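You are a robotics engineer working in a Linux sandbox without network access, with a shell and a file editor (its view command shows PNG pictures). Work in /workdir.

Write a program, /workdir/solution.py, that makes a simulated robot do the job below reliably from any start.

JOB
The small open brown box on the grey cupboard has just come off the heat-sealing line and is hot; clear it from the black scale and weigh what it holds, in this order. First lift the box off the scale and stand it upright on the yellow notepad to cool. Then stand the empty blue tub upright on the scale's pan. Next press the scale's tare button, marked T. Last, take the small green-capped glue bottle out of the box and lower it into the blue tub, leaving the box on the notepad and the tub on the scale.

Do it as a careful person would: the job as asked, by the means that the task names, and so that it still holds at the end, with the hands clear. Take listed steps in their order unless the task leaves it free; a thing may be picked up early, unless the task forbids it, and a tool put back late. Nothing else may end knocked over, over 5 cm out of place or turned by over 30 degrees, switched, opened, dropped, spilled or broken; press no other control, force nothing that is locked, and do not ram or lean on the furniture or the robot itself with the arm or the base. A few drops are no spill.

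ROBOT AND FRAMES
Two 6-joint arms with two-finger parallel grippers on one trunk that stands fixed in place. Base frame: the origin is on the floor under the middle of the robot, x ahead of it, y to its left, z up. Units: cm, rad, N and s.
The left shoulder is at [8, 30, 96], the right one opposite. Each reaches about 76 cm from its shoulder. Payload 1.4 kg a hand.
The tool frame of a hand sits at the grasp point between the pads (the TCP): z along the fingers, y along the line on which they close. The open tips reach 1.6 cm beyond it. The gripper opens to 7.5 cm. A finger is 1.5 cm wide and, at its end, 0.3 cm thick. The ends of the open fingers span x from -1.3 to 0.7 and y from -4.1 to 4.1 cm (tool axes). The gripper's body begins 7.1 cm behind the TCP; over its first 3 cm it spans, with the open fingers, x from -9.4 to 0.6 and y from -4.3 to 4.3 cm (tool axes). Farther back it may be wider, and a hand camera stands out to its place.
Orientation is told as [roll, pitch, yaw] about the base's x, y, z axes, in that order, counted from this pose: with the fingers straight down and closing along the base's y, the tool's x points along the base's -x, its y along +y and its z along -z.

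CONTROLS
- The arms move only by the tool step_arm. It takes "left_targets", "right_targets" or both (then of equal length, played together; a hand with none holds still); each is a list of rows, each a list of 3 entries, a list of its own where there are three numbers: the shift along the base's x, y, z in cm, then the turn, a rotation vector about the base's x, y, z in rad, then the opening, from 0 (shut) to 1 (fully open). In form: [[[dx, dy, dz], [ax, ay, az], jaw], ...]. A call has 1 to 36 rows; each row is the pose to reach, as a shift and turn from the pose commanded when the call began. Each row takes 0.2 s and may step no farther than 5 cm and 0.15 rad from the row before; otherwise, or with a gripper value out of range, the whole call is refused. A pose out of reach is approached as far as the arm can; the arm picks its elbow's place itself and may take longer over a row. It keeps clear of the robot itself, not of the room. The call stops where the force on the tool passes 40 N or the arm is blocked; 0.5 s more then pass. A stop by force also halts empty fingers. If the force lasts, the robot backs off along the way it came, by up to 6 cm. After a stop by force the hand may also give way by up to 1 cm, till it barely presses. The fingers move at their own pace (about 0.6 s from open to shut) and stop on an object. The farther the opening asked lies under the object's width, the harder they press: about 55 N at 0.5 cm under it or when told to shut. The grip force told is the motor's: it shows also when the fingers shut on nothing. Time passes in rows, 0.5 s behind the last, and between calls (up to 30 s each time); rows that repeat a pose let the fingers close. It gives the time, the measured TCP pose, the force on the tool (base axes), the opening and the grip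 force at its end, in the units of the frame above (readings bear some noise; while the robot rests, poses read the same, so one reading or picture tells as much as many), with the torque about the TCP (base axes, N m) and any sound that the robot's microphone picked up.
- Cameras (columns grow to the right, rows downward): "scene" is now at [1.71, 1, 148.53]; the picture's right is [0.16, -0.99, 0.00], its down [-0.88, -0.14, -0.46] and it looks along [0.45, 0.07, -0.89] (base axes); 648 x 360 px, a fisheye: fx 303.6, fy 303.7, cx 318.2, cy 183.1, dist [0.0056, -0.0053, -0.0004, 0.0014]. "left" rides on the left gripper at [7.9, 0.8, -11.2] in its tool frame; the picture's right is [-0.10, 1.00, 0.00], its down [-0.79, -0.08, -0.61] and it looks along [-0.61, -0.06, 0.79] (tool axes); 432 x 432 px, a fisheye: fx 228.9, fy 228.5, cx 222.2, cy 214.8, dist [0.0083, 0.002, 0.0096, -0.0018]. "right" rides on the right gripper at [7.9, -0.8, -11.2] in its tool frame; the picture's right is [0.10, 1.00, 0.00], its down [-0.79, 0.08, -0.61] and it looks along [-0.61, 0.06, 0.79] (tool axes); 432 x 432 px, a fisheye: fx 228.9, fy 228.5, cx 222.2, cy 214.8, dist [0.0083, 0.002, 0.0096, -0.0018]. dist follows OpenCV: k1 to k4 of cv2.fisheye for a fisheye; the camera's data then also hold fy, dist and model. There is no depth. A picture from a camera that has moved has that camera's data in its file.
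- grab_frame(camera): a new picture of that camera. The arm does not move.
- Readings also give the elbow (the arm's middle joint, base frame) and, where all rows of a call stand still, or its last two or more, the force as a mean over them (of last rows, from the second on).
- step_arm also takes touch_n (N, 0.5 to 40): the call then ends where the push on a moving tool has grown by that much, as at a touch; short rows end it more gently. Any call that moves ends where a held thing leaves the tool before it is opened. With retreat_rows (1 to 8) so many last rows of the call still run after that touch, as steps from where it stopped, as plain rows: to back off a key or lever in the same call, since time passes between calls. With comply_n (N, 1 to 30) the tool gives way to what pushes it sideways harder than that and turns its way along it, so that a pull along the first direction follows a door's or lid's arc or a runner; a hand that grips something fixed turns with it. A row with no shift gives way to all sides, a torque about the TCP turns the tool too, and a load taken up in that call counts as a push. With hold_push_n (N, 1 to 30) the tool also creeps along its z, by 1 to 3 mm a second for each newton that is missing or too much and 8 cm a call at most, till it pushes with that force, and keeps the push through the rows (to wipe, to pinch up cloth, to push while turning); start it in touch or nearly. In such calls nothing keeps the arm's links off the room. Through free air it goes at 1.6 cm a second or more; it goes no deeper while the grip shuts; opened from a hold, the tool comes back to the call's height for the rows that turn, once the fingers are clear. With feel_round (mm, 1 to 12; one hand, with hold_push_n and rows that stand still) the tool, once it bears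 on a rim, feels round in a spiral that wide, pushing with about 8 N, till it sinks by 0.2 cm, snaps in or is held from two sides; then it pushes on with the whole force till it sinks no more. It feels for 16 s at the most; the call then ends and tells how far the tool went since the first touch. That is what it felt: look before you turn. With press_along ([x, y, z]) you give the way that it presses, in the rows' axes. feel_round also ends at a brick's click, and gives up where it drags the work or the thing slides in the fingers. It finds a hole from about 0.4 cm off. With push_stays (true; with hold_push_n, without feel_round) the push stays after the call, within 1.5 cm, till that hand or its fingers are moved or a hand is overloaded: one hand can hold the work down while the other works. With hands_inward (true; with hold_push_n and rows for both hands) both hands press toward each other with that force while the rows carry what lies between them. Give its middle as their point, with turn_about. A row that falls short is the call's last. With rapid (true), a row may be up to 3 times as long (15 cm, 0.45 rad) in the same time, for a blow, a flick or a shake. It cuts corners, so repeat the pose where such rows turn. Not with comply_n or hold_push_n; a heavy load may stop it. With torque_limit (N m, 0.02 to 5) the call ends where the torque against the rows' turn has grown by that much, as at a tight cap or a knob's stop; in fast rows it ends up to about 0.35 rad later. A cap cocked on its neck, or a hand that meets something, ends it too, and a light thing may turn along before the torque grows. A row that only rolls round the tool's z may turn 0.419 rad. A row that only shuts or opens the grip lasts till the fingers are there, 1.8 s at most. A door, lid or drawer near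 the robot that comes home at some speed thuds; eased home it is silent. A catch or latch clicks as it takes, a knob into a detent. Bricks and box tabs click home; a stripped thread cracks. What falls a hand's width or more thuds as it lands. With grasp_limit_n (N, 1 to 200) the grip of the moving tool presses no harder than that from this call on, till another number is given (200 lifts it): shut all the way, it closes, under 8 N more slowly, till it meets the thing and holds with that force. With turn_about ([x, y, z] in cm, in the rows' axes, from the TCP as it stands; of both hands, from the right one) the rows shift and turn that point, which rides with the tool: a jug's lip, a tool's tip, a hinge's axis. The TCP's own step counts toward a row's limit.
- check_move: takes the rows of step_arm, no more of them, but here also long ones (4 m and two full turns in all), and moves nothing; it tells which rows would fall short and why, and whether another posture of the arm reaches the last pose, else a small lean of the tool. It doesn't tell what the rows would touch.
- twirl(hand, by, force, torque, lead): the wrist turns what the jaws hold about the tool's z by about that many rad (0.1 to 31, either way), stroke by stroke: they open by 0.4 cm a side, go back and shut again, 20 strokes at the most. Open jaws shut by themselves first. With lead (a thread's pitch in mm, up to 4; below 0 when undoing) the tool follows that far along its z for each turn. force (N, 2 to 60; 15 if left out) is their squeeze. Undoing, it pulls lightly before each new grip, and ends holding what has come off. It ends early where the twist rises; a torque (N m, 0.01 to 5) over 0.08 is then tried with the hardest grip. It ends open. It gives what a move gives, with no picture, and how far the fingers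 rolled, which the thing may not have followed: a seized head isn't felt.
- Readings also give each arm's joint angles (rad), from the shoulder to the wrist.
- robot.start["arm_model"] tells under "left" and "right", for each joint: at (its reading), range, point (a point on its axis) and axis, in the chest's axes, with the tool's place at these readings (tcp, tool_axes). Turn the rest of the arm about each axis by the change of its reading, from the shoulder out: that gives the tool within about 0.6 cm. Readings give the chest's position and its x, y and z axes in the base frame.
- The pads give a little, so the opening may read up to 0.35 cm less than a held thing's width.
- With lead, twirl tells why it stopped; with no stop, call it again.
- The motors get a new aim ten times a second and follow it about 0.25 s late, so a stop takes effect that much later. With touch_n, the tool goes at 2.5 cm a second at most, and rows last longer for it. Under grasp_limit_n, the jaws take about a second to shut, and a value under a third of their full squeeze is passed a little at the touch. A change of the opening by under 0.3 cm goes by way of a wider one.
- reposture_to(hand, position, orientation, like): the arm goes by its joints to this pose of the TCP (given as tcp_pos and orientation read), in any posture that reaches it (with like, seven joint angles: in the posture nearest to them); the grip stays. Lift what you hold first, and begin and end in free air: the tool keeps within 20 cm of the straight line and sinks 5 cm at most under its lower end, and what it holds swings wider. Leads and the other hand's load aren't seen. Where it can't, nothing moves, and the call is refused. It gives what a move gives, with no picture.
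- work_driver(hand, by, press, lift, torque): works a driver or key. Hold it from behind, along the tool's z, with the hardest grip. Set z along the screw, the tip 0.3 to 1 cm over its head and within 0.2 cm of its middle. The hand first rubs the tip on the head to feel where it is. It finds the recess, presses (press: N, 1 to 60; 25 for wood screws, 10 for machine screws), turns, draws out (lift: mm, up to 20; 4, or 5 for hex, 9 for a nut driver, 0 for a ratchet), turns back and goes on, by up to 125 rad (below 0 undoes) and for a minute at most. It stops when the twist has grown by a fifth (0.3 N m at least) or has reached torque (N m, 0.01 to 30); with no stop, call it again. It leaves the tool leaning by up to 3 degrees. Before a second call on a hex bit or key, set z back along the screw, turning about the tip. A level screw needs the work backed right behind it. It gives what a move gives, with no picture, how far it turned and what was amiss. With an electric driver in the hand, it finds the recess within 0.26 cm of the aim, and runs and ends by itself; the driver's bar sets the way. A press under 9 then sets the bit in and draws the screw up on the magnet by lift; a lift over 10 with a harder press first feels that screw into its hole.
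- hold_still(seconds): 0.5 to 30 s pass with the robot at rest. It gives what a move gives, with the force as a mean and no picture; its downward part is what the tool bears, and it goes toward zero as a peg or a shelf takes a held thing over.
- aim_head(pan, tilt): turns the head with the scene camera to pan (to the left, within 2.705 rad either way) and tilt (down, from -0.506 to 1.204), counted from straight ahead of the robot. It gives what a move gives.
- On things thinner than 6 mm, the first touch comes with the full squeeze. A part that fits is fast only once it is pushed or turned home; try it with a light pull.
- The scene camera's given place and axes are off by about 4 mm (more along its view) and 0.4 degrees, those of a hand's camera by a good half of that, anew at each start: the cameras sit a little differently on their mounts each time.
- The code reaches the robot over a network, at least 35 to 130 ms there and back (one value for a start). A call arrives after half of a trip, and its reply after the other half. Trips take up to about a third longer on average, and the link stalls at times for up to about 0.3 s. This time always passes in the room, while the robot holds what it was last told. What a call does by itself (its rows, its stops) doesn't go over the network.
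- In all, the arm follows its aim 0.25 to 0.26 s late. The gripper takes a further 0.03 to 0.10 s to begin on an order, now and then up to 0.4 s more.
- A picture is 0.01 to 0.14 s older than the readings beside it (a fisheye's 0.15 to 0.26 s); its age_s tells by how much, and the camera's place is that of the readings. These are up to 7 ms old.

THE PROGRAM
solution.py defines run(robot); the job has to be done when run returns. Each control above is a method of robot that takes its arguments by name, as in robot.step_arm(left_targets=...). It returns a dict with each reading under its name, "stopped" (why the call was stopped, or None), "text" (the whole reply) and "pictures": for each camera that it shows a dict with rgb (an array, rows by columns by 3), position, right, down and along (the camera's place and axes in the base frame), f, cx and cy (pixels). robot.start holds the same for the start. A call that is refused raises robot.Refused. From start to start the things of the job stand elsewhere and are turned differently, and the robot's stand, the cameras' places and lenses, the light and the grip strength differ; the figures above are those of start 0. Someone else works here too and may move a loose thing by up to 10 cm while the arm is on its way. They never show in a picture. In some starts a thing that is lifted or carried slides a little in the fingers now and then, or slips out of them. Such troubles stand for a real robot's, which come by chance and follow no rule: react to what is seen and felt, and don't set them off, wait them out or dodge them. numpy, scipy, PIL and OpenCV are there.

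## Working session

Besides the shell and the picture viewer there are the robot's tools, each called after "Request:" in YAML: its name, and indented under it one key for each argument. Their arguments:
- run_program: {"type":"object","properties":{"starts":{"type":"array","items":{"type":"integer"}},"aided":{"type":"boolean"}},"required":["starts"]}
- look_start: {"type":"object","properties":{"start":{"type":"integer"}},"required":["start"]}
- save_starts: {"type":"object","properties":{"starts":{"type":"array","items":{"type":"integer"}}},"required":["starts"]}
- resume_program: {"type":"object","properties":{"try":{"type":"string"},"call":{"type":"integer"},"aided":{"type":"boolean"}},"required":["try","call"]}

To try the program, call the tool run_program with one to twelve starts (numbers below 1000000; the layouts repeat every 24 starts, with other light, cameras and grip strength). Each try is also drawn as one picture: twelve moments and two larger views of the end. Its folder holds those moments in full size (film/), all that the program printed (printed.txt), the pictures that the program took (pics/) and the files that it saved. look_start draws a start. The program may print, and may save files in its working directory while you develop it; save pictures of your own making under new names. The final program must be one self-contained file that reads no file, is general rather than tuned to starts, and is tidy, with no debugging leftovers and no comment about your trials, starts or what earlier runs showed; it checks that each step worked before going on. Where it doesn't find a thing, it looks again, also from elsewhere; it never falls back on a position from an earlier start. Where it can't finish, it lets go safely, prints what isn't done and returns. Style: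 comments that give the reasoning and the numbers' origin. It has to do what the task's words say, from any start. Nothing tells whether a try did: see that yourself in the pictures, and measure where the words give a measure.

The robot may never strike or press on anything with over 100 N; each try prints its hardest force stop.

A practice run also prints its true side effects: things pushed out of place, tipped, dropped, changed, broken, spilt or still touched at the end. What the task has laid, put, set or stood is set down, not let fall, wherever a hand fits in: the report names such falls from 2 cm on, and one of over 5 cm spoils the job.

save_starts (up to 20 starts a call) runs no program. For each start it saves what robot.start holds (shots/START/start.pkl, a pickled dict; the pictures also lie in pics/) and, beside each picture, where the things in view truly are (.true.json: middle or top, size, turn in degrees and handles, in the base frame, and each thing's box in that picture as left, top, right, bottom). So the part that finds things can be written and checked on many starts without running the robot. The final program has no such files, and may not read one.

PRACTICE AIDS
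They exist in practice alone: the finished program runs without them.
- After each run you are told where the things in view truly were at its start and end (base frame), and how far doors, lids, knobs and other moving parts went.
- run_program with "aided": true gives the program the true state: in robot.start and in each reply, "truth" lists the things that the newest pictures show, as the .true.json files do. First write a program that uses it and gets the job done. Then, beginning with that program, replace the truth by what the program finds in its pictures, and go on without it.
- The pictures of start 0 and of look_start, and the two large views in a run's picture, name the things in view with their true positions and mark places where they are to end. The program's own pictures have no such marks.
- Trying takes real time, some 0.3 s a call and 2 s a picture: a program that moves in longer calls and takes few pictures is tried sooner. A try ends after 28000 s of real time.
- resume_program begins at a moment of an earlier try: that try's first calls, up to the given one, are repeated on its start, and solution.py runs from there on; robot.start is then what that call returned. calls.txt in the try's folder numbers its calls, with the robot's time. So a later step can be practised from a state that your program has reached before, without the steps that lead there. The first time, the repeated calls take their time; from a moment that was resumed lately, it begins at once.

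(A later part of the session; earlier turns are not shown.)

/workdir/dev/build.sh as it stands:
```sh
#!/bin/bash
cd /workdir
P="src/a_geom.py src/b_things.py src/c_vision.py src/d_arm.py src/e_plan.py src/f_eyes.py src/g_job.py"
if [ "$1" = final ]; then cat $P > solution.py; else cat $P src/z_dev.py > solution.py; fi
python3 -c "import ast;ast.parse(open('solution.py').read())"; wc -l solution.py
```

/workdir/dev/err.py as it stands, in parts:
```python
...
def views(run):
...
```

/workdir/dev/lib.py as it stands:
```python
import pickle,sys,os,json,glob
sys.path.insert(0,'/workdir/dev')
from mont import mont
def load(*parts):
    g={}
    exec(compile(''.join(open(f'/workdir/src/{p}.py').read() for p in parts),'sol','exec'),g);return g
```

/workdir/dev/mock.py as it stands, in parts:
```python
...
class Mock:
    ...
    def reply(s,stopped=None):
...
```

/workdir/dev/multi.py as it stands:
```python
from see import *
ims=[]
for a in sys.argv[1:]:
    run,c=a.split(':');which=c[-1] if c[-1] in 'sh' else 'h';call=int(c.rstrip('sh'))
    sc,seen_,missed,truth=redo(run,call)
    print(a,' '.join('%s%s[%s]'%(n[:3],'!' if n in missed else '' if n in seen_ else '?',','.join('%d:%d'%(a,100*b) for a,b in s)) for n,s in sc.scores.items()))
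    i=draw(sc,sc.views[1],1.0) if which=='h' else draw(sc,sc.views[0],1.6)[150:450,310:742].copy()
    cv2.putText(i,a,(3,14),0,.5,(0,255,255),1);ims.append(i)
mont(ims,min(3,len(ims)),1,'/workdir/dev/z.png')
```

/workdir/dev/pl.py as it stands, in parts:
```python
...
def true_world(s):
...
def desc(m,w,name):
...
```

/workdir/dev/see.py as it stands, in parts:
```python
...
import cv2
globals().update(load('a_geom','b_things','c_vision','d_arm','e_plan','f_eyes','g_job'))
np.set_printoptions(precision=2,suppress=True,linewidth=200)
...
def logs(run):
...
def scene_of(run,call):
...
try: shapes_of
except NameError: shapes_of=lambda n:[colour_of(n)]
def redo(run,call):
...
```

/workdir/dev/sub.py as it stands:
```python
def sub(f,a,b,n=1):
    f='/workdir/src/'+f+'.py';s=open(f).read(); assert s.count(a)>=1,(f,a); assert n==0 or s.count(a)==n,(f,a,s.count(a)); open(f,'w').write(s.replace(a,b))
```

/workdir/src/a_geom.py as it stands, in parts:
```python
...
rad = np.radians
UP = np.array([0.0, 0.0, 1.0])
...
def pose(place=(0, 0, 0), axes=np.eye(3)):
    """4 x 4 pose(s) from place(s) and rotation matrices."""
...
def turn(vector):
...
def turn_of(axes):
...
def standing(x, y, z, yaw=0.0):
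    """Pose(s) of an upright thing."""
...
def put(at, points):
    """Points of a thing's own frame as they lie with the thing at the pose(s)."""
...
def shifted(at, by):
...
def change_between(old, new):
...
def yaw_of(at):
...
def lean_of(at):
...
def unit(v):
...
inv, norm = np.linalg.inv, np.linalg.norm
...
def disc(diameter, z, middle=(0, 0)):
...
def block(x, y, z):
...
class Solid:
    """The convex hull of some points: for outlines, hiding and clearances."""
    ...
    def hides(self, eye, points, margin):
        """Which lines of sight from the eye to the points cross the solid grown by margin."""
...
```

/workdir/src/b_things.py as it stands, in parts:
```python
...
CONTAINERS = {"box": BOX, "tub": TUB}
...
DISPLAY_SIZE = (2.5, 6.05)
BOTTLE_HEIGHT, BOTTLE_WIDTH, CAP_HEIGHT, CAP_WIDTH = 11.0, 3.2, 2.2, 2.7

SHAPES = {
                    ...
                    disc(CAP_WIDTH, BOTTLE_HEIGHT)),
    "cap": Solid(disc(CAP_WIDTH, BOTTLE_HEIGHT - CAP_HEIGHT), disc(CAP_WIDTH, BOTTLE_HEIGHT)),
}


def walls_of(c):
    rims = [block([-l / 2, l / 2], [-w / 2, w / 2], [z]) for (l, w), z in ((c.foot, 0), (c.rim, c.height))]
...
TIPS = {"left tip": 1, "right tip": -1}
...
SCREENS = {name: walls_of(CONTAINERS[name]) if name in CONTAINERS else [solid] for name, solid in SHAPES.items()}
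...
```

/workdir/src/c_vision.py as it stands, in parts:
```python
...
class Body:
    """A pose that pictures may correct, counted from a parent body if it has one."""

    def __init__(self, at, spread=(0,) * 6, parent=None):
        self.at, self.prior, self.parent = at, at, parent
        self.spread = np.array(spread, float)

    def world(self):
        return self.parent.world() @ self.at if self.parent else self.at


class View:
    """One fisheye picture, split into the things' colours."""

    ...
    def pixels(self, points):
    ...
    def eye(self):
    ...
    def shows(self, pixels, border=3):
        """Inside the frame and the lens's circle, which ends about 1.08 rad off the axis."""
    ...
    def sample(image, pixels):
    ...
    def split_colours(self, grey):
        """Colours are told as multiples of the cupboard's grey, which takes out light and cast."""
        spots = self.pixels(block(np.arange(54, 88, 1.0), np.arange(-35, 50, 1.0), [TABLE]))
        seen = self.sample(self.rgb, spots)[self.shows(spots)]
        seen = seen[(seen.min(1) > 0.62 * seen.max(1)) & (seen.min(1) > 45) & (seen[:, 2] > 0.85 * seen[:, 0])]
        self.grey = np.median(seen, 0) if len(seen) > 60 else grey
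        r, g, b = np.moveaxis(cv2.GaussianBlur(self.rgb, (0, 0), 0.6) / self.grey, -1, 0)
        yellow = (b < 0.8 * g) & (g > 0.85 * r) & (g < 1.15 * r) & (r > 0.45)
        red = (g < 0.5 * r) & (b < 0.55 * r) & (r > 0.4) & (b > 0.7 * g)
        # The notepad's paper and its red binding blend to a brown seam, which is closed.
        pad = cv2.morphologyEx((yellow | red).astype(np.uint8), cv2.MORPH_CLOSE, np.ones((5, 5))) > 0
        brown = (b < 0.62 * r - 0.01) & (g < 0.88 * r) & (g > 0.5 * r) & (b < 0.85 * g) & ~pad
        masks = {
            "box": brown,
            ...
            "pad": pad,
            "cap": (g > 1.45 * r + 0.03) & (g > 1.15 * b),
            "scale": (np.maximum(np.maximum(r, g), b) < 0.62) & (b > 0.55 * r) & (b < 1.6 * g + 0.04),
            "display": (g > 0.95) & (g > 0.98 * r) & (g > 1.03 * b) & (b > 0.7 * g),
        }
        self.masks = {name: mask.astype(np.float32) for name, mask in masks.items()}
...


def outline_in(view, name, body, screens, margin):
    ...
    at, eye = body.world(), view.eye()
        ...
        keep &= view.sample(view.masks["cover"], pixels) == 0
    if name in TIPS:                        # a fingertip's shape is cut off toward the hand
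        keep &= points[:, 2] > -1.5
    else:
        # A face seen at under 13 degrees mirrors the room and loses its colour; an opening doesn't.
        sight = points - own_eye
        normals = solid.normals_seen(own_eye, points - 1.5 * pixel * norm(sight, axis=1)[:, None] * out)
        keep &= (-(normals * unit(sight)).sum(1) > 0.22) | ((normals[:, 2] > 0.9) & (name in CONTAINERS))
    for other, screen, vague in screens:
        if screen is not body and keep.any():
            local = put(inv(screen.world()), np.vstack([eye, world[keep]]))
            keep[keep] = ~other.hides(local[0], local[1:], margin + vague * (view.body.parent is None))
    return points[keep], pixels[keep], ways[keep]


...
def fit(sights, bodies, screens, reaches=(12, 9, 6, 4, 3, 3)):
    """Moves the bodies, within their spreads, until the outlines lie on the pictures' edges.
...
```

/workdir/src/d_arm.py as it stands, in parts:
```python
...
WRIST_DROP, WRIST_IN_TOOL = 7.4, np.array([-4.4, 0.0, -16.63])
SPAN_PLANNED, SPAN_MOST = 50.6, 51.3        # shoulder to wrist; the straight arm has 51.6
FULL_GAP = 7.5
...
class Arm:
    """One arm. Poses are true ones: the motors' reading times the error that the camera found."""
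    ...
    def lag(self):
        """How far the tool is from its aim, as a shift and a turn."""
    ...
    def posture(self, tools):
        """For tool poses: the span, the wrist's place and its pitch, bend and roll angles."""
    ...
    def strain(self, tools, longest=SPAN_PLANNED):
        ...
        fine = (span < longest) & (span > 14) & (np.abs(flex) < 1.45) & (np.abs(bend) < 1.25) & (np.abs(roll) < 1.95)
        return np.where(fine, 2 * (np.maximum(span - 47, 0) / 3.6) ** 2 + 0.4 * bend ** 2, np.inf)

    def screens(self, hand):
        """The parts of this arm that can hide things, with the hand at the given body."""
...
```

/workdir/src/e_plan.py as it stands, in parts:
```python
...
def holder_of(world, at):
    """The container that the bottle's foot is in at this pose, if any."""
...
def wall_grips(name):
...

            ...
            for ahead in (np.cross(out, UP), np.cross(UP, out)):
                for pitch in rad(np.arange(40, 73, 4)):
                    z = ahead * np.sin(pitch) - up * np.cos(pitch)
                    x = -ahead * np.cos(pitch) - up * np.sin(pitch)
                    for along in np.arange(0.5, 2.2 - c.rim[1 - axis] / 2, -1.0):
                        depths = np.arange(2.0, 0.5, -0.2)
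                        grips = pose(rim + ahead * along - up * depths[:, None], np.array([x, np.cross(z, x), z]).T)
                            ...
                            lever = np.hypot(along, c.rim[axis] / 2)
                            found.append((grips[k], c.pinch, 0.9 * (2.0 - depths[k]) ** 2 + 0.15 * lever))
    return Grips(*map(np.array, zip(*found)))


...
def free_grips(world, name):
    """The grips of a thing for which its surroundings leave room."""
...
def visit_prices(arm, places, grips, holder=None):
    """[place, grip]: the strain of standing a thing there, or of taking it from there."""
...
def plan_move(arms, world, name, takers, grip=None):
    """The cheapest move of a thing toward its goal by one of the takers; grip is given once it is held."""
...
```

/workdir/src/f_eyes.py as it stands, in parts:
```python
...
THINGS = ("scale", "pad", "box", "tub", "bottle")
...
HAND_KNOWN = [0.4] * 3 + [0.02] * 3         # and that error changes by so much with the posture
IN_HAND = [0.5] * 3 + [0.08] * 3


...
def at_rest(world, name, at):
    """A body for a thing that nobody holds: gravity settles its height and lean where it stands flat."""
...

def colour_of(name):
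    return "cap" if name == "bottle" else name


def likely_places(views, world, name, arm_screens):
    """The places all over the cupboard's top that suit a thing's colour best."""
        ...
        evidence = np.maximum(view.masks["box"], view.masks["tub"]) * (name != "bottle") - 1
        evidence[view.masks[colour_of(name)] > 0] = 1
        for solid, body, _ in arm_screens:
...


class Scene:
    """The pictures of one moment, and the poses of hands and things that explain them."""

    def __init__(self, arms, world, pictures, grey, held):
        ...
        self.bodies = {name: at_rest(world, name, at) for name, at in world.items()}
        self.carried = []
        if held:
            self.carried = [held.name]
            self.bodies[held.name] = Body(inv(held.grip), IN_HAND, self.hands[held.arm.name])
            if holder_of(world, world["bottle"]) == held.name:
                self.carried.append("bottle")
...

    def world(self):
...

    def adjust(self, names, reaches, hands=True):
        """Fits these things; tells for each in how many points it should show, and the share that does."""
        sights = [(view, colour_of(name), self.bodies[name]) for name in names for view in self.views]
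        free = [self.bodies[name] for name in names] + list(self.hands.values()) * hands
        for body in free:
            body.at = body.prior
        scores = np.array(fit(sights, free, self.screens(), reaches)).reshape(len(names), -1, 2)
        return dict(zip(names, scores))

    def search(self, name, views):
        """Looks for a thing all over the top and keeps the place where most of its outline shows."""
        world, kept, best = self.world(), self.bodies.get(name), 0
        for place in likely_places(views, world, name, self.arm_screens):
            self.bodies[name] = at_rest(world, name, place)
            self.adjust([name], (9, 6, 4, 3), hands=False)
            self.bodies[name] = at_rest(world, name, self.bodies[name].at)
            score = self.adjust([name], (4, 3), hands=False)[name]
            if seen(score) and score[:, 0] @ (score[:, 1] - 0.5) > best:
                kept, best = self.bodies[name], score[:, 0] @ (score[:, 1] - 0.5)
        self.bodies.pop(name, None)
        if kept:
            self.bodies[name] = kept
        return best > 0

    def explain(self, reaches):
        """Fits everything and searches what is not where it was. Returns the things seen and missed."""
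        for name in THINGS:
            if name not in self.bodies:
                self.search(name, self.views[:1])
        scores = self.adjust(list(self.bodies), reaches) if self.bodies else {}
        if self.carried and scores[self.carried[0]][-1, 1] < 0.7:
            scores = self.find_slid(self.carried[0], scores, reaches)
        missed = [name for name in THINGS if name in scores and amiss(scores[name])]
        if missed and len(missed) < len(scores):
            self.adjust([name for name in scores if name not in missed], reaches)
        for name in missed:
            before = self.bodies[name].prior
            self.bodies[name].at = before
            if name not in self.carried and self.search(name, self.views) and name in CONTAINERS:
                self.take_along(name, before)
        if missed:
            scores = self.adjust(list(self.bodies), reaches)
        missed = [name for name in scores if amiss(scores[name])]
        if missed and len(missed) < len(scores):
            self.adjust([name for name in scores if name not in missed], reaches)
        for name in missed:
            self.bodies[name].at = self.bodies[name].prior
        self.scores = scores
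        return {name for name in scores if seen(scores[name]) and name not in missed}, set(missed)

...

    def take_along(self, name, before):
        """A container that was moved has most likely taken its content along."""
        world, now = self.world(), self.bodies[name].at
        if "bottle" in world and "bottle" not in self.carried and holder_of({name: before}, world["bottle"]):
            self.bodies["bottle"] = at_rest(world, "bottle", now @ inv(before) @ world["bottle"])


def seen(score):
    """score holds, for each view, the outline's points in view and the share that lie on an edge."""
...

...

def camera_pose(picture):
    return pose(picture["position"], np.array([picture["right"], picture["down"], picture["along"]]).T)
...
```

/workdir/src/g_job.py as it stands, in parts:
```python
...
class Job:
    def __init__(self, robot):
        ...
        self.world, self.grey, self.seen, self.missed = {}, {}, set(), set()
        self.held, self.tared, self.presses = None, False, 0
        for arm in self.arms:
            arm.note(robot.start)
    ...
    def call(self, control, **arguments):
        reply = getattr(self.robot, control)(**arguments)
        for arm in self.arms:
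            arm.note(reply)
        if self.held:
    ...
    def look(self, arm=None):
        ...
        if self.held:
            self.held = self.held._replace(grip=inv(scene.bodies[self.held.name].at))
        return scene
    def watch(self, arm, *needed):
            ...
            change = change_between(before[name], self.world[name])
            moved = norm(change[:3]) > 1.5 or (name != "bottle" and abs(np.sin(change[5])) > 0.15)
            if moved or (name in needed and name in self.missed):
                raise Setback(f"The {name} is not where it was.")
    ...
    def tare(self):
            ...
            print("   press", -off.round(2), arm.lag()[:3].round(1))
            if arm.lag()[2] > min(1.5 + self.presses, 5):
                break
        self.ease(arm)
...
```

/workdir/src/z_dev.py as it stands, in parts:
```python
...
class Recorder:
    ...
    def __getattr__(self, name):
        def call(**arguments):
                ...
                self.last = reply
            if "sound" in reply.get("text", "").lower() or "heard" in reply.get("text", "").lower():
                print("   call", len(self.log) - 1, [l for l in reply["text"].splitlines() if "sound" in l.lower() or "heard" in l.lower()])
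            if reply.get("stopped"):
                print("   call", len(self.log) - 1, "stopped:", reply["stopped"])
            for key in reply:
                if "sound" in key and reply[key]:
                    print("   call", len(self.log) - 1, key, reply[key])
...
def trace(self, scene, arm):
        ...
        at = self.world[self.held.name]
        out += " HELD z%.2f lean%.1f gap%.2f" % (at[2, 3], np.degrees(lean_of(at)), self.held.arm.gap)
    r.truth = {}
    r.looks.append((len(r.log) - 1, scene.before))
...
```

View /workdir/dev/z.png

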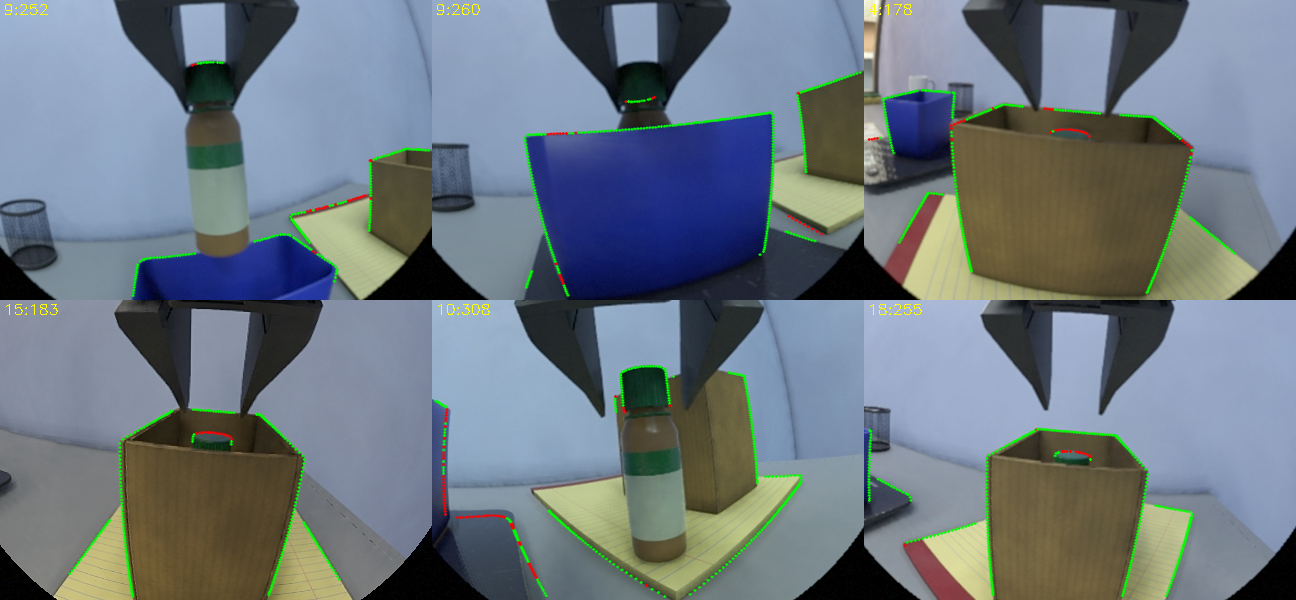

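```bash
cd /workdir/dev && export OMP_NUM_THREADS=1 && cat > col.py <<'EOF'
from see import *
rows={}
def add(k,v,sc,body,P,N,own):
    at=body.world();W=put(at,P);eye=v.eye();px=v.pixels(W);ok=v.shows(px,6)
    cos=(unit(eye-W)*(N@at[:3,:3].T)).sum(-1);ok&=cos>.05
    for o,s,vag in sc.screens():
        if s is not body:
            l=put(inv(s.world()),np.vstack([eye,W]));ok&=~o.hides(l[0],l[1:],.5+vag*(v.body.parent is None))
    if ok.any():
        c=v.sample(cv2.GaussianBlur(v.rgb,(0,0),.6),px[ok])/v.grey
        rows.setdefault(k,[]).append(np.c_[cos[ok],c])
for run in sorted(glob.glob('/workdir/runs/012_start*')):
    log,looks=logs(run)
    for (call,b),(c2,b2) in zip(looks,looks[1:]):
        if len(b[2])<2 or (run.endswith('9') and call>255): continue
        sc,arms,cams,truth=scene_of(run,call);sc.adjust(list(sc.bodies),(9,5,3));v=sc.views[1]
        add('captop',v,sc,sc.bodies['bottle'],disc(1.2,11)[::4],UP[None],0)
        for k,z,d in(('capside',10,2.7),('neck',7.6,3),('band',6.1,3.2),('label',3.5,3.2),('foot',.6,3.2)):
            P=disc(d,z);N=unit(P*[1,1,0]);add(k,v,sc,sc.bodies['bottle'],P,N,0)
        add('scale',v,sc,sc.bodies['scale'],block([-5,0,5,9],[-6.5,-3,3,6.5],[1.8]),UP[None],0)
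rows={k:np.vstack(r) for k,r in rows.items()};pickle.dump(rows,open('col.pkl','wb'))
for k,r in rows.items():
    for lo,hi in((.1,.22),(.22,.3),(.3,.4),(.4,.55),(.55,1)) if k in('captop','scale') else((.4,1),):
        q=r[(r[:,0]>lo)&(r[:,0]<=hi)]
        if len(q)>5: print(k,lo,len(q),'g',np.percentile(q[:,2],[5,50,95]),'g/r',np.percentile(q[:,2]/(q[:,1]+.01),[5,50,95]),'g/b',np.percentile(q[:,2]/(q[:,3]+.01),[5,50,95]))
EOF
python3 col.py
python3 - <<'EOF'
from see import *
for run in ('9','23','18'):
    log,looks=logs(run);last=None;out=[]
    for i,(n,a,r) in enumerate(log):
        for t in r.get('truth',[]):
            if t['name']=='blue tub' and t['centre']!=last: last=t['centre'];out.append('%d:%s'%(i,last))
    print(run,*out[-7:])
EOF
grep -h "PLAN tub" ../runs/012_start{9,23,18}/trace.txt
```

```text
captop 0.1 49 g [0.66 0.78 0.86] g/r [1.08 1.26 1.45] g/b [0.84 0.99 1.07]
captop 0.22 30 g [0.56 0.73 1.  ] g/r [1.62 1.81 2.17] g/b [1.08 1.22 1.47]
captop 0.3 314 g [0.39 0.75 0.96] g/r [0.82 2.47 3.04] g/b [1.19 1.54 1.75]
captop 0.4 81 g [0.59 0.66 0.84] g/r [2.47 2.76 3.22] g/b [1.45 1.57 1.68]
scale 0.1 66 g [0.3  0.67 0.93] g/r [0.76 1.02 1.08] g/b [0.82 0.89 1.66]
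scale 0.22 79 g [0.19 0.52 1.02] g/r [0.79 1.01 1.08] g/b [0.62 0.83 1.25]
scale 0.3 234 g [0.17 0.42 0.84] g/r [0.9  1.01 1.07] g/b [0.67 0.82 1.15]
scale 0.4 419 g [0.1  0.31 0.4 ] g/r [0.89 1.01 1.07] g/b [0.56 0.8  0.86]
scale 0.55 408 g [0.1  0.26 0.33] g/r [0.83 0.99 1.06] g/b [0.58 0.82 1.05]
capside 0.4 512 g [0.12 0.27 0.47] g/r [1.84 3.03 5.04] g/b [1.32 1.73 2.79]
neck 0.4 527 g [0.31 0.45 0.7 ] g/r [0.67 0.72 0.81] g/b [1.16 1.47 1.81]
band 0.4 500 g [0.32 0.44 0.58] g/r [1.62 2.31 3.85] g/b [1.26 1.81 2.26]
label 0.4 470 g [0.6  0.98 1.23] g/r [0.99 1.04 1.16] g/b [1.1  1.25 1.37]
foot 0.4 438 g [0.25 0.39 0.55] g/r [0.64 0.7  0.78] g/b [1.38 1.87 2.36]
9 263:[63.3, 18.7, 88.2] 264:[61.7, 18.8, 88.2] 265:[61.9, 18.9, 88.3] 266:[62.1, 18.9, 88.4] 268:[62.2, 18.9, 88.4] 269:[62.1, 18.9, 88.4] 270:[62.6, 18.8, 88.2]
23 181:[64.5, 16.5, 88.4] 182:[64.5, 16.6, 88.2] 316:[63.8, 16.6, 88.2] 318:[63.5, 16.6, 88.2] 322:[63.1, 16.7, 88.2] 323:[62.7, 16.6, 88.2] 327:[62.8, 16.6, 88.2]
18 205:[65.4, 12.0, 88.2] 237:[65.5, 12.0, 88.2] 360:[65.6, 12.0, 88.2] 361:[65.8, 12.0, 88.2] 366:[66.1, 12.0, 88.2] 369:[66.3, 11.9, 88.2] 371:[66.2, 11.9, 88.2]
PLAN tub left > [65.5 18.2 83.8] gap 3.8 pitch 52 yaw 19 grip [-6.1  0.5  7.2] span 46.8/45.0 price 11.5
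PLAN tub left > [65.3 16.6 83.8] gap 3.8 pitch 48 yaw 39 grip [-6.   0.5  6.8] span 46.1/44.8 price 8.0
PLAN tub left > [65.  12.  83.8] gap 3.8 pitch 48 yaw 1 grip [-6.   0.5  6.8] span 44.8/45.0 price 11.1
PLAN tub left > [65.  12.  83.8] gap 3.8 pitch 60 yaw 3 grip [-6.1  0.5  7.8] span 47.6/40.9 price 12.2
```

```bash
cd /workdir && sed -n '/^#280/,$p' runs/012_start23/trace.txt | tail -13 | cut -c1-170; sed -n '/^#326/,$p' runs/012_start18/trace.txt | tail -13| cut -c1-170;  cd dev;  export OMP_NUM_THREADS=1; python3 - <<'EOF'
from see import *
log,looks=logs('23');print([c for c,_ in looks][-7:])
for i in range(306,328):
    print(i,[(t['centre'],t.get('tilt')) for t in log[i][2].get('truth',[]) if t['name'] in('lid','glue bottle')],end=' ') if i%3==0 else 0
EOF
```

```text
#280 l dh0.4/0.6 bot[0:0,39:100](0.3 -0.3 0.1) lag[0.  0.2 0.4] off[-8.46  0.76  7.47]/120
PLAN bottle left > [65.2 16.5 84.2] gap 5.0 pitch 64 yaw -30 grip [-0.1  0.1  9.9] span 45.7/40.1 price 1.1
#284 l dh0.4/0.3 bot[0:0,43:97](0.4 -0.2 0.1) lag[0.1 0.1 0.8] off[-2.93 -0.08  4.67]/1
#292 l dh0.2/0.4 bot[0:0,47:95](0.4 -0.1 0.1) lag[-0.4  0.1  0.3] off[-0.23 -0.16 -0.26]/0
#301 l dh0.1/0.1 bot[0:0,46:82](0.4 -0.1 0.1) lag[-0.1 -0.  -1. ] off[-0.09  0.06 -0.4 ]/0
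#307 l dh0.1/0.1 bot[0:0,27:74](0.7 -0.2 0.3 tilt1) lag[-0.1  0.1 -1.3] off[-0.52 -0.11 -0.64]/15 HELD z84.89 lean12.8 gap2.56
#313 l dh0.5/0.5 bot[0:0,27:92](0.8 -0.1 0.3 tilt12) lag[-0.3 -0.5 -1.3] off[-0.6  -0.05 -0.57]/14 HELD z94.11 lean1.8 gap2.56
#321 l dh0.2/0.4 bot[0:0,39:66](1.0 0.3 0.3 tilt13) lag[-0.4 -0.5  0.4] off[-0.62 -0.42 -0.51]/14 HELD z85.35 lean2.2 gap2.56
   lower 0.28 lag -0.08
   lower 0.27 lag 0.30
#335 - bot[15:66](-0.8 0.2 0.7 tilt28)
DONE
real 734 s, own 37 s
PLAN bottle left > [65.5 11.9 84.2] gap 5.0 pitch 64 yaw -30 grip [-0.1  0.1  9.9] span 44.4/42.1 price 0.9
#330 l dh0.3/0.4 sca[0:0,40:72](-0.7 -0.6 0.0) bot[0:0,39:92](-0.1 -0.0 0.1) lag[0. 0. 1.] off[-2.71 -0.33  4.95]/1
#338 l dh0.2/0.3 sca?[0:0,56:55](-0.7 -0.4 0.0) bot[0:0,49:97](0.0 -0.0 0.1) lag[-0.3  0.   0.4] off[-0.08 -0.17  0.26]/0
#344 l dh0.1/0.2 sca?[0:0,57:45](-0.7 -0.3 0.0) bot[0:0,48:87](0.1 -0.1 0.1) lag[-0.  -0.1  0.6] off[-0.04  0.1  -0.04]/0
#350 l dh0.1/0.1 sca[0:0,55:69](-0.8 -0.5 0.0) bot[0:0,14:78](0.3 0.0 0.0 tilt2) lag[-0.2  0.  -1.7] off[-0.12 -0.11 -0.08]/1 HELD z83.52 lean2.6 gap2.49
#356 l dh0.5/0.1 bot[0:0,26:76](0.9 -0.3 0.1 tilt1) lag[-0.1 -0.2 -1.2] off[-0.64  0.14 -0.03]/17 HELD z95.03 lean17.8 gap2.49
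#364 l dh0.2/1.2 bot![0:0,14:42](0.9 -0.4 0.2 tilt16) lag[-0.   0.   0.5] off[-0.6   0.14 -0.24]/17 HELD z85.15 lean0.9 gap2.50
   lower 0.11 lag 0.04
   lower 0.12 lag 0.44
   lower 0.09 lag 0.80
#378 - bot[15:73](-0.7 -0.0 0.6 tilt27)
DONE
real 783 s, own 42 s
[284, 292, 301, 307, 313, 321, 335]
306 [([61.1, -7.1, 89.6], 1), ([61.2, -7.1, 94.2], 1)] 309 [([62.3, 15.6, 105.4], 11), ([63.1, 15.4, 109.9], 11)] 312 [([62.4, 16.6, 99.2], 12), ([63.3, 16.3, 103.7], 12)] 315 [([62.6, 16.8, 98.5], 12), ([63.5, 16.6, 102.9], 12)] 318 [([63.0, 16.8, 90.5], 13), ([64.0, 16.6, 95.0], 13)] 321 [([63.0, 16.8, 90.5], 13), ([64.0, 16.6, 94.9], 13)] 324 [([62.2, 16.7, 89.6], 13), ([63.1, 16.3, 94.1], 13)] 327 [([63.3, 16.2, 89.5], 28), ([65.3, 15.5, 93.5], 28)] 
```

```bash
cd /workdir/dev && export OMP_NUM_THREADS=1 && python3 - <<'EOF'
from sub import sub
sub('b_things','''    "cap": Solid(disc(CAP_WIDTH, BOTTLE_HEIGHT - CAP_HEIGHT), disc(CAP_WIDTH, BOTTLE_HEIGHT)),
}
''','''    "cap": Solid(disc(CAP_WIDTH, BOTTLE_HEIGHT - CAP_HEIGHT), disc(CAP_WIDTH, BOTTLE_HEIGHT)),
    "flask": Solid(disc(BOTTLE_WIDTH - 0.6, 0), disc(BOTTLE_WIDTH, 0.3), disc(BOTTLE_WIDTH, SHOULDER + 0.1)),
}
PARTS = {"scale": ("scale", "display"), "pad": ("pad",), "box": ("box",), "tub": ("tub",), "bottle": ("cap", "flask")}
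''')
sub('b_things','''BOTTLE_HEIGHT, BOTTLE_WIDTH, CAP_HEIGHT, CAP_WIDTH = 11.0, 3.2, 2.2, 2.7
''','''BOTTLE_HEIGHT, BOTTLE_WIDTH, SHOULDER, CAP_HEIGHT, CAP_WIDTH = 11.0, 3.2, 7.0, 2.2, 2.7
''')
sub('c_vision','''            "cap": (g > 1.45 * r + 0.03) & (g > 1.15 * b),
''','''            "cap": (g > 1.4 * r + 0.03) & (g > 1.02 * b),
            "flask": g > 1.06 * b + 0.02,           # brown glass and a cream label with a green band
''')
sub('c_vision','''            "display": (g > 0.95) & (g > 0.98 * r) & (g > 1.03 * b) & (b > 0.7 * g),
''','''            "display": cv2.morphologyEx(((g > 0.55) & (g > 0.97 * b)).astype(np.uint8), cv2.MORPH_CLOSE, np.ones((3, 3))),
''')
sub('c_vision','''    if name in TIPS:                        # a fingertip's''','''    if name == "flask":                     # its shape is cut off at the shoulder
        keep &= points[:, 2] < SHOULDER
    if name in TIPS:                        # a fingertip's''')
sub('c_vision','''        # A face seen at under 13 degrees mirrors the room and loses its colour; an opening doesn't.
''','''        # A face seen at under 14 degrees (the glossy scale: 21) mirrors the room and loses its colour.
''')
sub('c_vision','''        keep &= (-(normals * unit(sight)).sum(1) > 0.22) | ((normals[:, 2] > 0.9) & (name in CONTAINERS))
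    for other, screen, vague in screens:
        if screen is not body and keep.any():
            local = put(inv(screen.world()), np.vstack([eye, world[keep]]))
''','''        opening = (normals[:, 2] > 0.9) & (name in CONTAINERS)
        keep &= opening | (-(normals * unit(sight)).sum(1) > (0.36 if name == "scale" else 0.24))
    for other, screen, vague in screens:
        if screen is not body and keep.any():
            # The flask has no outline before box or notepad either, which are as warm in colour.
            depth = 5 if name == "flask" and other in SCREENS["box"] + SCREENS["pad"] else 1
            local = put(inv(screen.world()), np.vstack([eye, eye + depth * (world[keep] - eye)]))
''')
sub('f_eyes','''        sights = [(view, colour_of(name), self.bodies[name]) for name in names for view in self.views]
''','''        wanted = [(name, k, part) for name in names for k in range(len(self.views)) for part in PARTS[name]]
        sights = [(self.views[k], part, self.bodies[name]) for name, k, part in wanted]
''')
sub('f_eyes','''        scores = np.array(fit(sights, free, self.screens(), reaches)).reshape(len(names), -1, 2)
        return dict(zip(names, scores))
''','''        counts = {name: np.zeros((len(self.views), 2)) for name in names}
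        for (name, k, _), (count, share) in zip(wanted, fit(sights, free, self.screens(), reaches)):
            counts[name][k] += count, count * share
        return {name: np.c_[c[:, 0], c[:, 1] / np.maximum(c[:, 0], 1)] for name, c in counts.items()}
''')
sub('f_eyes','''def colour_of(name):
    return "cap" if name == "bottle" else name


''','')
sub('f_eyes','view.masks[colour_of(name)]','view.masks[PARTS[name][0]]')
s=open('see.py').read().replace("shapes_of=lambda n:[colour_of(n)]","shapes_of=lambda n:PARTS[n]");open('see.py','w').write(s)
EOF
python3 multi.py 9:252 9:260 4:178 23:307 10:308 23:321
python3 - <<'EOF'
from see import *
sc,arms,cams,t=scene_of('5',105);w=sc.world();print(w['tub'][:3,3],np.degrees(yaw_of(w['tub'])),change_between(np.eye(4),arms[0].error))
g=free_grips(w,'tub');a=arms[0];T=w['tub']@g.poses;sp,_,fl,be,ro=a.posture(T);sp2=a.posture(shifted(T,2*UP))[0]
for k in np.argsort(sp)[:8]: print(sp[k].round(1),sp2[k].round(1),np.degrees([fl[k],be[k],ro[k],np.arccos(-T[k,2,2])]).round(),g.poses[k,:3,3],g.prices[k].round(1))
print(plan_move(arms,w,'tub',arms))
EOF
```

```text
9:252 pad[93:97,47:72] box[38:100,49:95] tub[30:100,74:97] bot[11:81,85:95] sca[36:97,0:0]
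9:260 pad[93:94,9:0] box[40:100,55:98] tub[21:100,211:93] bot[0:0,14:71] sca[25:100,22:100]
4:178 sca[56:96,11:0] pad[63:96,56:100] box[26:100,195:91] tub[60:98,57:100] bot[6:100,17:52]
23:307 sca?[0:0,0:0] pad[57:100,109:98] box[47:97,131:99] tub?[0:0,0:0] bot[0:0,53:86]
10:308 pad[36:100,98:98] box[36:94,58:96] tub?[0:0,47:51] bot[0:0,51:94] sca[0:0,33:66]
23:321 sca[28:100,29:96] pad[95:97,26:100] box[47:100,0:0] tub[19:100,238:95] bot[0:0,37:72]
[77.82 33.76 82.  ] -73.16209061947423 [ 0.62 -0.83 -0.   -0.01  0.01 -0.  ]
50.3 50.7 [ 9.  5. -8. 64.] [-6.14  0.5   8.2 ] 2.7
51.5 51.9 [23.  4. -9. 60.] [-6.11  0.5   7.8 ] 1.9
52.0 52.5 [32.  4. -9. 56.] [-6.14 -0.5   8.2 ] 2.7
52.9 53.3 [31.  4. -9. 56.] [-6.09  0.5   7.61] 1.5
53.4 53.9 [37.  3. -9. 52.] [-6.13 -0.5   8.  ] 2.3
54.2 54.7 [36.  3. -9. 52.] [-6.05  0.5   7.21] 1.1
54.3 54.7 [24. 22. -5. 64.] [6.14 0.5  8.2 ] 2.7
54.9 55.4 [41.  2. -9. 48.] [-6.11 -0.5   7.8 ] 1.9
None
```

View /workdir/dev/z.png

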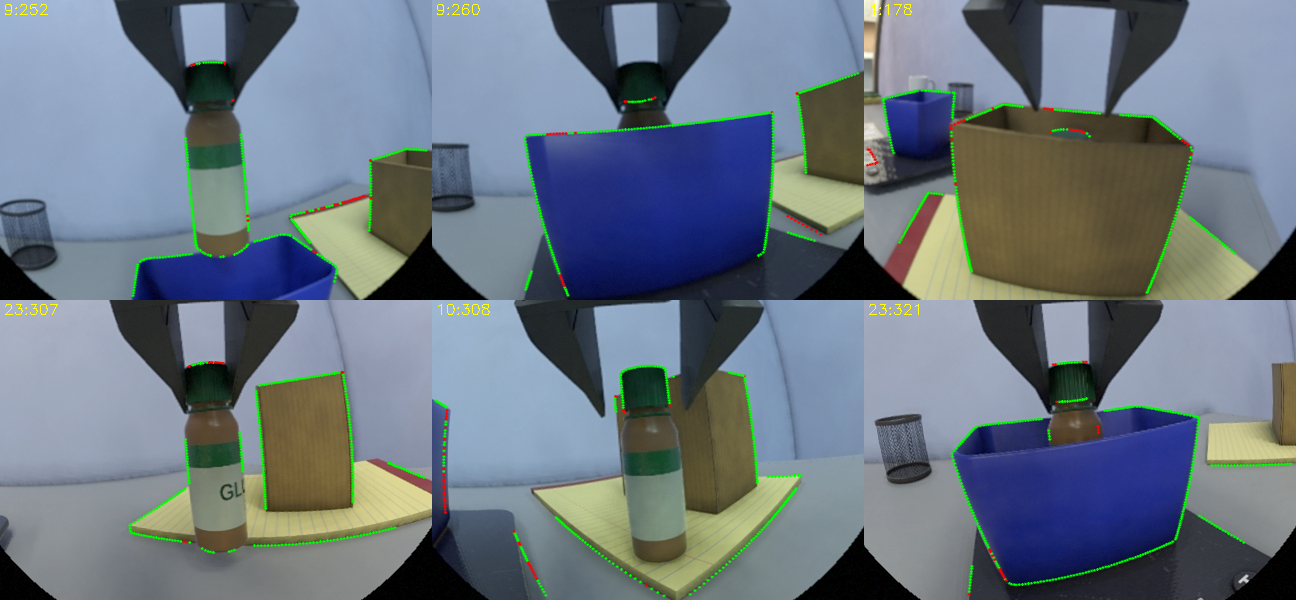

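```bash
cd /workdir/dev && export OMP_NUM_THREADS=1 && python3 - <<'EOF'
from see import *
log,_=logs('9');print({k:v for k,v in log[149][2].items() if not k.startswith(('left','right','pictures','truth','chest'))})
from sub import sub
sub('c_vision','''    """A pose that pictures may correct, counted from a parent body if it has one."""

    def __init__(self, at, spread=(0,) * 6, parent=None):
        self.at, self.prior, self.parent = at, at, parent
        self.spread = np.array(spread, float)

    def world(self):
        return self.parent.world() @ self.at if self.parent else self.at
''','''    """A pose that pictures may correct, counted from a parent body if it has one.

    spread tells how far it may be off. A tail leads from the point that it turns about to its frame.
    """

    def __init__(self, at, spread=(0,) * 6, parent=None, tail=np.eye(4)):
        self.at, self.prior, self.parent, self.tail = at, at, parent, tail
        self.spread = np.array(spread, float)

    def world(self):
        return (self.parent.world() @ self.at if self.parent else self.at) @ self.tail
''')
sub('f_eyes','IN_HAND = [0.5] * 3 + [0.08] * 3\n','IN_HAND = [0.2] * 3 + [0.02, 0.035, 0.02]  # a pinched thing swings most easily about the line of the jaws\n')
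sub('f_eyes','''        self.carried = []
        if held:
            self.carried = [held.name]
            self.bodies[held.name] = Body(inv(held.grip), IN_HAND, self.hands[held.arm.name])
''','''        for body in self.bodies.values():
            body.spread *= 0.4 if len(pictures) > 1 else 1      # glimpses past an arm count for less
        self.carried = []
        if held:
            self.carried = [held.name]
            self.bodies[held.name] = Body(np.eye(4), IN_HAND, self.hands[held.arm.name], inv(held.grip))
''')
sub('g_job','''grip=inv(scene.bodies[self.held.name].at))''','''grip=inv(self.world[self.held.name]) @ arm.at())''')
s=open('/workdir/src/f_eyes.py').read()
i,j=s.index('    def search('),s.index('    def take_along(')
s=s[:i]+'''    def search(self, name, views):
        """Looks for a thing all over the top and keeps the place where most of its outline shows."""
        world, kept, best = self.world(), self.bodies.get(name), 0
        for place in likely_places(views, world, name, self.arm_screens):
            self.bodies[name] = at_rest(world, name, place)
            self.adjust([name], (9, 6, 4, 3), hands=False)
            self.bodies[name] = at_rest(world, name, self.bodies[name].at)
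            score = self.adjust([name], (4, 3), hands=False)[name]
            if seen(score) and surplus(score, 0.72) > best:
                kept, best = self.bodies[name], surplus(score, 0.72)
        self.bodies.pop(name, None)
        if kept:
            self.bodies[name] = kept
        return best > 0

    def explain(self, reaches):
        """Fits everything and searches what is not where it was. Returns the things seen and missed."""
        for name in THINGS:
            if name not in self.bodies:
                self.search(name, self.views[:1])
        scores = self.adjust(list(self.bodies), reaches)
        if self.carried and surplus(scores[self.carried[0]], 0.7) < 0:
            self.find_slid(self.carried[0], scores[self.carried[0]])
            scores = self.adjust(list(self.bodies), reaches)
        missed = [name for name in THINGS if name in scores and name not in self.carried and amiss(scores[name])]
        if missed:
            self.adjust([name for name in scores if name not in missed], reaches)
            for name in list(missed):
                before = self.bodies[name].at = self.bodies[name].prior
                if self.search(name, self.views):
                    missed.remove(name)
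                    self.take_along(name, before)
            scores.update(self.adjust([name for name in scores if name not in missed], reaches))
        self.scores = scores
        return {name for name in scores if seen(scores[name]) and name not in missed}, set(missed)

    def find_slid(self, name, score):
        """A held thing that doesn't fit may have sunk in the fingers or swung about the pinch.

        Only a much better fit counts, since a sliver of outline suits almost any pose.
        """
        body = self.bodies[name]
        best, most = np.eye(4), max(surplus(score, 0.6), 0) + 15
        for swing, sunk in itertools.product((0, 0.15, -0.15, 0.3, -0.3, 0.5, -0.5), (0, 0.7)):
            body.prior = pose(-sunk * body.tail[:3, 2], turn([0, swing, 0]))
            self.adjust([name], (25, 20, 16, 12, 9, 6, 4, 3), hands=False)
            body.prior = body.at
            score = self.adjust([name], (4, 3), hands=False)[name]
            if surplus(score, 0.6) > most:
                best, most = body.at, surplus(score, 0.6)
        body.prior = best

'''+s[j:]
i,j=s.index('def seen('),s.index('def camera_pose(')
s=s[:i]+'''def surplus(score, share):
    """How many more points of an outline lie on an edge than this share of those in view.

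    score holds, for each view, the outline's points in view and the share that lie on an edge.
    """
    return score[:, 0] @ (score[:, 1] - share)


def seen(score):
    plain = (score[:, 0] >= 16) & (score[:, 1] > 0.85)
    return plain.any() or (score[:, 0].sum() >= 8 and surplus(score, 0.6) > 0)


def amiss(score):
    return score[:, 0].sum() >= 12 and surplus(score, 0.4) < 0 and not seen(score)


'''+s[j:]
s=s.replace('''        if "bottle" in world and "bottle" not in self.carried and holder_of(''','''        if "bottle" in world and "bottle" not in self.carried and holder_of(''')
s=s.replace('''    def adjust(self, names, reaches, hands=True):
        """Fits these things; tells for each in how many points it should show, and the share that does."""
''','''    def adjust(self, names, reaches, hands=True):
        """Fits these things; tells for each in how many points it should show, and the share that does."""
        if not names:
            return {}
''')
open('/workdir/src/f_eyes.py','w').write(s)
sub('g_job','''            moved = norm(change[:3]) > 1.5 or (name != "bottle" and abs(np.sin(change[5])) > 0.15)
''','''            moved = max(norm(change[:3]), 10 * abs(np.sin(change[5])) * (name != "bottle")) > (1.5 if name in needed else 3)
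''')
sub('e_plan','rad(np.arange(40, 73, 4)):\n','rad(np.arange(40, 81, 4)):\n')
sub('e_plan','np.arange(2.0, 0.5, -0.2)','np.arange(2.0, -0.3, -0.2)')
sub('e_plan','''                            found.append((grips[k], c.pinch, 0.9 * (2.0 - depths[k]) ** 2 + 0.15 * lever))
''','''                            shallow = 0.9 * (2.0 - depths[k]) ** 2 + 8 * max(0.6 - depths[k], 0)
                            found.append((grips[k], c.pinch, shallow + 0.15 * lever))
''')
sub('d_arm','''SPAN_PLANNED, SPAN_MOST = 50.6, 51.3 ''','''SPAN_PLANNED, SPAN_MOST = 51.0, 51.35''')
sub('d_arm','''        return np.where(fine, 2 * (np.maximum(span - 47, 0) / 3.6) ** 2 + 0.4 * bend ** 2, np.inf)
''','''        price = 0.15 * np.maximum(span - 47, 0) ** 2 + 12 * np.maximum(span - 50.4, 0) + 0.4 * bend ** 2
        return np.where(fine, price, np.inf)
''')
EOF
cat > reach.py <<'EOF'
from pl import *
arms=[Arm('left'),Arm('right')];w=true_world(5)
for y in (22,35,46):
  for yaw in (0,30,60,90,120,150):
    last=None
    for x in np.arange(76,88,1.):
        w['tub']=standing(x,y,82,rad(yaw));g=free_grips(w,'tub')
        if np.isfinite(visit_prices(arms[0],w['tub'][None],g.poses)).any(): last=x
    print(last,end=' ')
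  print()
w['box']=standing(58,-12,82.8,rad(-25));w['bottle']=shifted(w['box'],.3*UP)
for x,y,yaw in((77.8,33.8,-73),(80.5,33.8,-73),(81,40,20),(79,46,80),(60,48,60),(56,30,90)):
    w['tub']=standing(x,y,82,rad(yaw));m=plan_move(arms,w,'tub',arms);print(m and desc(m,w,'tub'))
EOF
python3 reach.py
```

```text
{'stopped': None, 't': 193.8, 'head pan, tilt': [0.099, 0.752], 'heard': 'click'}
83.0 None None 80.0 80.0 82.0 
83.0 82.0 81.0 80.0 81.0 81.0 
82.0 81.0 78.0 79.0 79.0 78.0 
tub l>pan w0.8 p68 d0.4 s49.1/38.8 (10.9)
tub l>pan w0.9 p72 d-0.2 s49.9/36.8 (18.3)
tub l>pan w1.0 p76 d0.0 s49.6/35.5 (15.6)
tub l>pan w1.2 p76 d-0.2 s49.7/41.6 (18.6)
tub l>pan w1.2 p48 d2.0 s42.5/46.0 (6.1)
tub l>pan w0.7 p48 d2.0 s36.4/45.4 (5.9)
```

```bash
cd /workdir/dev && export OMP_NUM_THREADS=1 && grep -n "heard" ../src/g_job.py; python3 - <<'EOF'
from sub import sub
sub('g_job','''        self.held, self.tared, self.presses = None, False, 0
''','''        self.held, self.heard, self.tared, self.presses = None, "", False, 0
''')
sub('g_job','''        reply = getattr(self.robot, control)(**arguments)
''','''        reply = getattr(self.robot, control)(**arguments)
        self.heard = str(reply.get("heard"))
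''')
sub('g_job','''            if arm.lag()[2] > min(1.5 + self.presses, 5):
''','''            if "click" in self.heard or arm.lag()[2] > min(2 + self.presses, 5):
''')
s=open('/workdir/src/z_dev.py').read()
i,j=s.index('            if "sound" in reply.get'),s.index('            if reply.get("stopped"):')
s=s[:i]+s[j:]
s=s.replace('if "sound" in key and reply[key]:','if key == "heard" and reply[key]:')
s=s.replace('''        out += " HELD z%.2f lean%.1f gap%.2f" % (at[2, 3], np.degrees(lean_of(at)), self.held.arm.gap)
''','''        slid = scene.bodies[self.held.name].at
        out += " HELD z%.2f lean%.1f gap%.2f slid%.1f/%.0f" % (at[2, 3], np.degrees(lean_of(at)), self.held.arm.gap, norm(slid[:3, 3]), np.degrees(norm(turn_of(slid[:3, :3]))))
''')
open('/workdir/src/z_dev.py','w').write(s)
EOF
cat > sum.sh <<'EOF'
#!/bin/bash
# sum.sh RUN : plans and setbacks of every start
for d in /workdir/runs/$1_start*; do echo -n "== ${d##*start}: "; awk '/^#/{c=$1} /slid/{split($NF,a,"[d/]"); if(a[2]>0.6||a[3]>4) print c,$NF} !/^#|lower|press|width|click|real/{print c, $0}' $d/trace.txt | sed -e 's/ grip \[[^]]*\]//; s/ span.*//; s/ yaw [-0-9]*//; s/PLAN //; s/ > \[[^]]*\]//; s/ gap /g/; s/ pitch /p/; s/ left/ L/; s/ right/ R/; s/Setback/SB/' | cut -c1-150 | paste -sd'|' ; done
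EOF
chmod +x sum.sh; python3 multi.py 9:260 23:307 18:356 4:178 15:183 10:308 10:334; (python3 mock.py 0 > /tmp/m0.txt 2>&1 &); python3 mock.py 5 'slide("bottle",5,[0,0,-.3,.2])' 'slide("box",5,[0,0,-.3,.25])' > /tmp/m1.txt 2>&1; sleep 12; grep -v "^#\|lower\|press\|PLAN" /tmp/m0.txt /tmp/m1.txt | cut -c1-170; grep -o "slid.*" /tmp/m1.txt | paste -sd' '; ./build.sh
```

```text
9:260 pad[93:94,9:0] box[40:100,55:98] tub[18:100,210:90] bot?[0:0,13:46] sca[20:100,25:44]
23:307 sca?[0:0,0:0] pad[58:100,109:98] box[48:95,131:99] tub?[0:0,0:0] bot[0:0,61:86]
18:356 sca[54:100,0:0] pad[86:100,22:100] box[35:100,61:100] tub[34:100,83:98] bot[5:60,118:97]
4:178 sca[56:96,11:0] pad[65:95,55:92] box[26:100,195:91] tub[60:98,58:100] bot[6:83,19:63]
15:183 sca[56:96,0:0] pad[61:95,50:100] box[9:77,170:100] tub[61:95,0:0] bot?[0:0,7:85]
10:308 pad[36:100,98:98] box[36:91,60:98] tub?[0:0,47:46] bot[0:0,48:97] sca[0:0,34:64]
10:334 pad[38:100,100:100] box[36:94,56:100] tub?[0:0,47:53] bot[0:0,51:92] sca[0:0,36:63]
/tmp/m0.txt:      [mock] box let go 0.0 high
/tmp/m0.txt:      [mock] tub let go 0.0 high
/tmp/m0.txt:   width 2.79999999999999
/tmp/m0.txt:      [mock] bottle let go 0.0 high
/tmp/m0.txt:      [mock] bottle let go 0.0 high
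/tmp/m0.txt:DONE
/tmp/m0.txt:END box margin 2.8 tub margin 1.6 tare 45 bottle in tub calls 146 39s
/tmp/m1.txt:      [mock] slid
/tmp/m1.txt:      [mock] box let go 0.0 high
/tmp/m1.txt:      [mock] tub let go 0.0 high
/tmp/m1.txt:   width 2.7499999999999902
/tmp/m1.txt:      [mock] slid
/tmp/m1.txt:      [mock] bottle let go 0.0 high
/tmp/m1.txt:DONE
/tmp/m1.txt:END box margin 2.4 tub margin 1.6 tare 45 bottle in tub calls 120 29s
slid0.1/0 slid slid0.3/13 slid0.1/1 slid0.0/0 slid0.0/0 slid0.0/0 slid slid0.1/1 slid0.3/6 slid0.2/0
1594 solution.py
```

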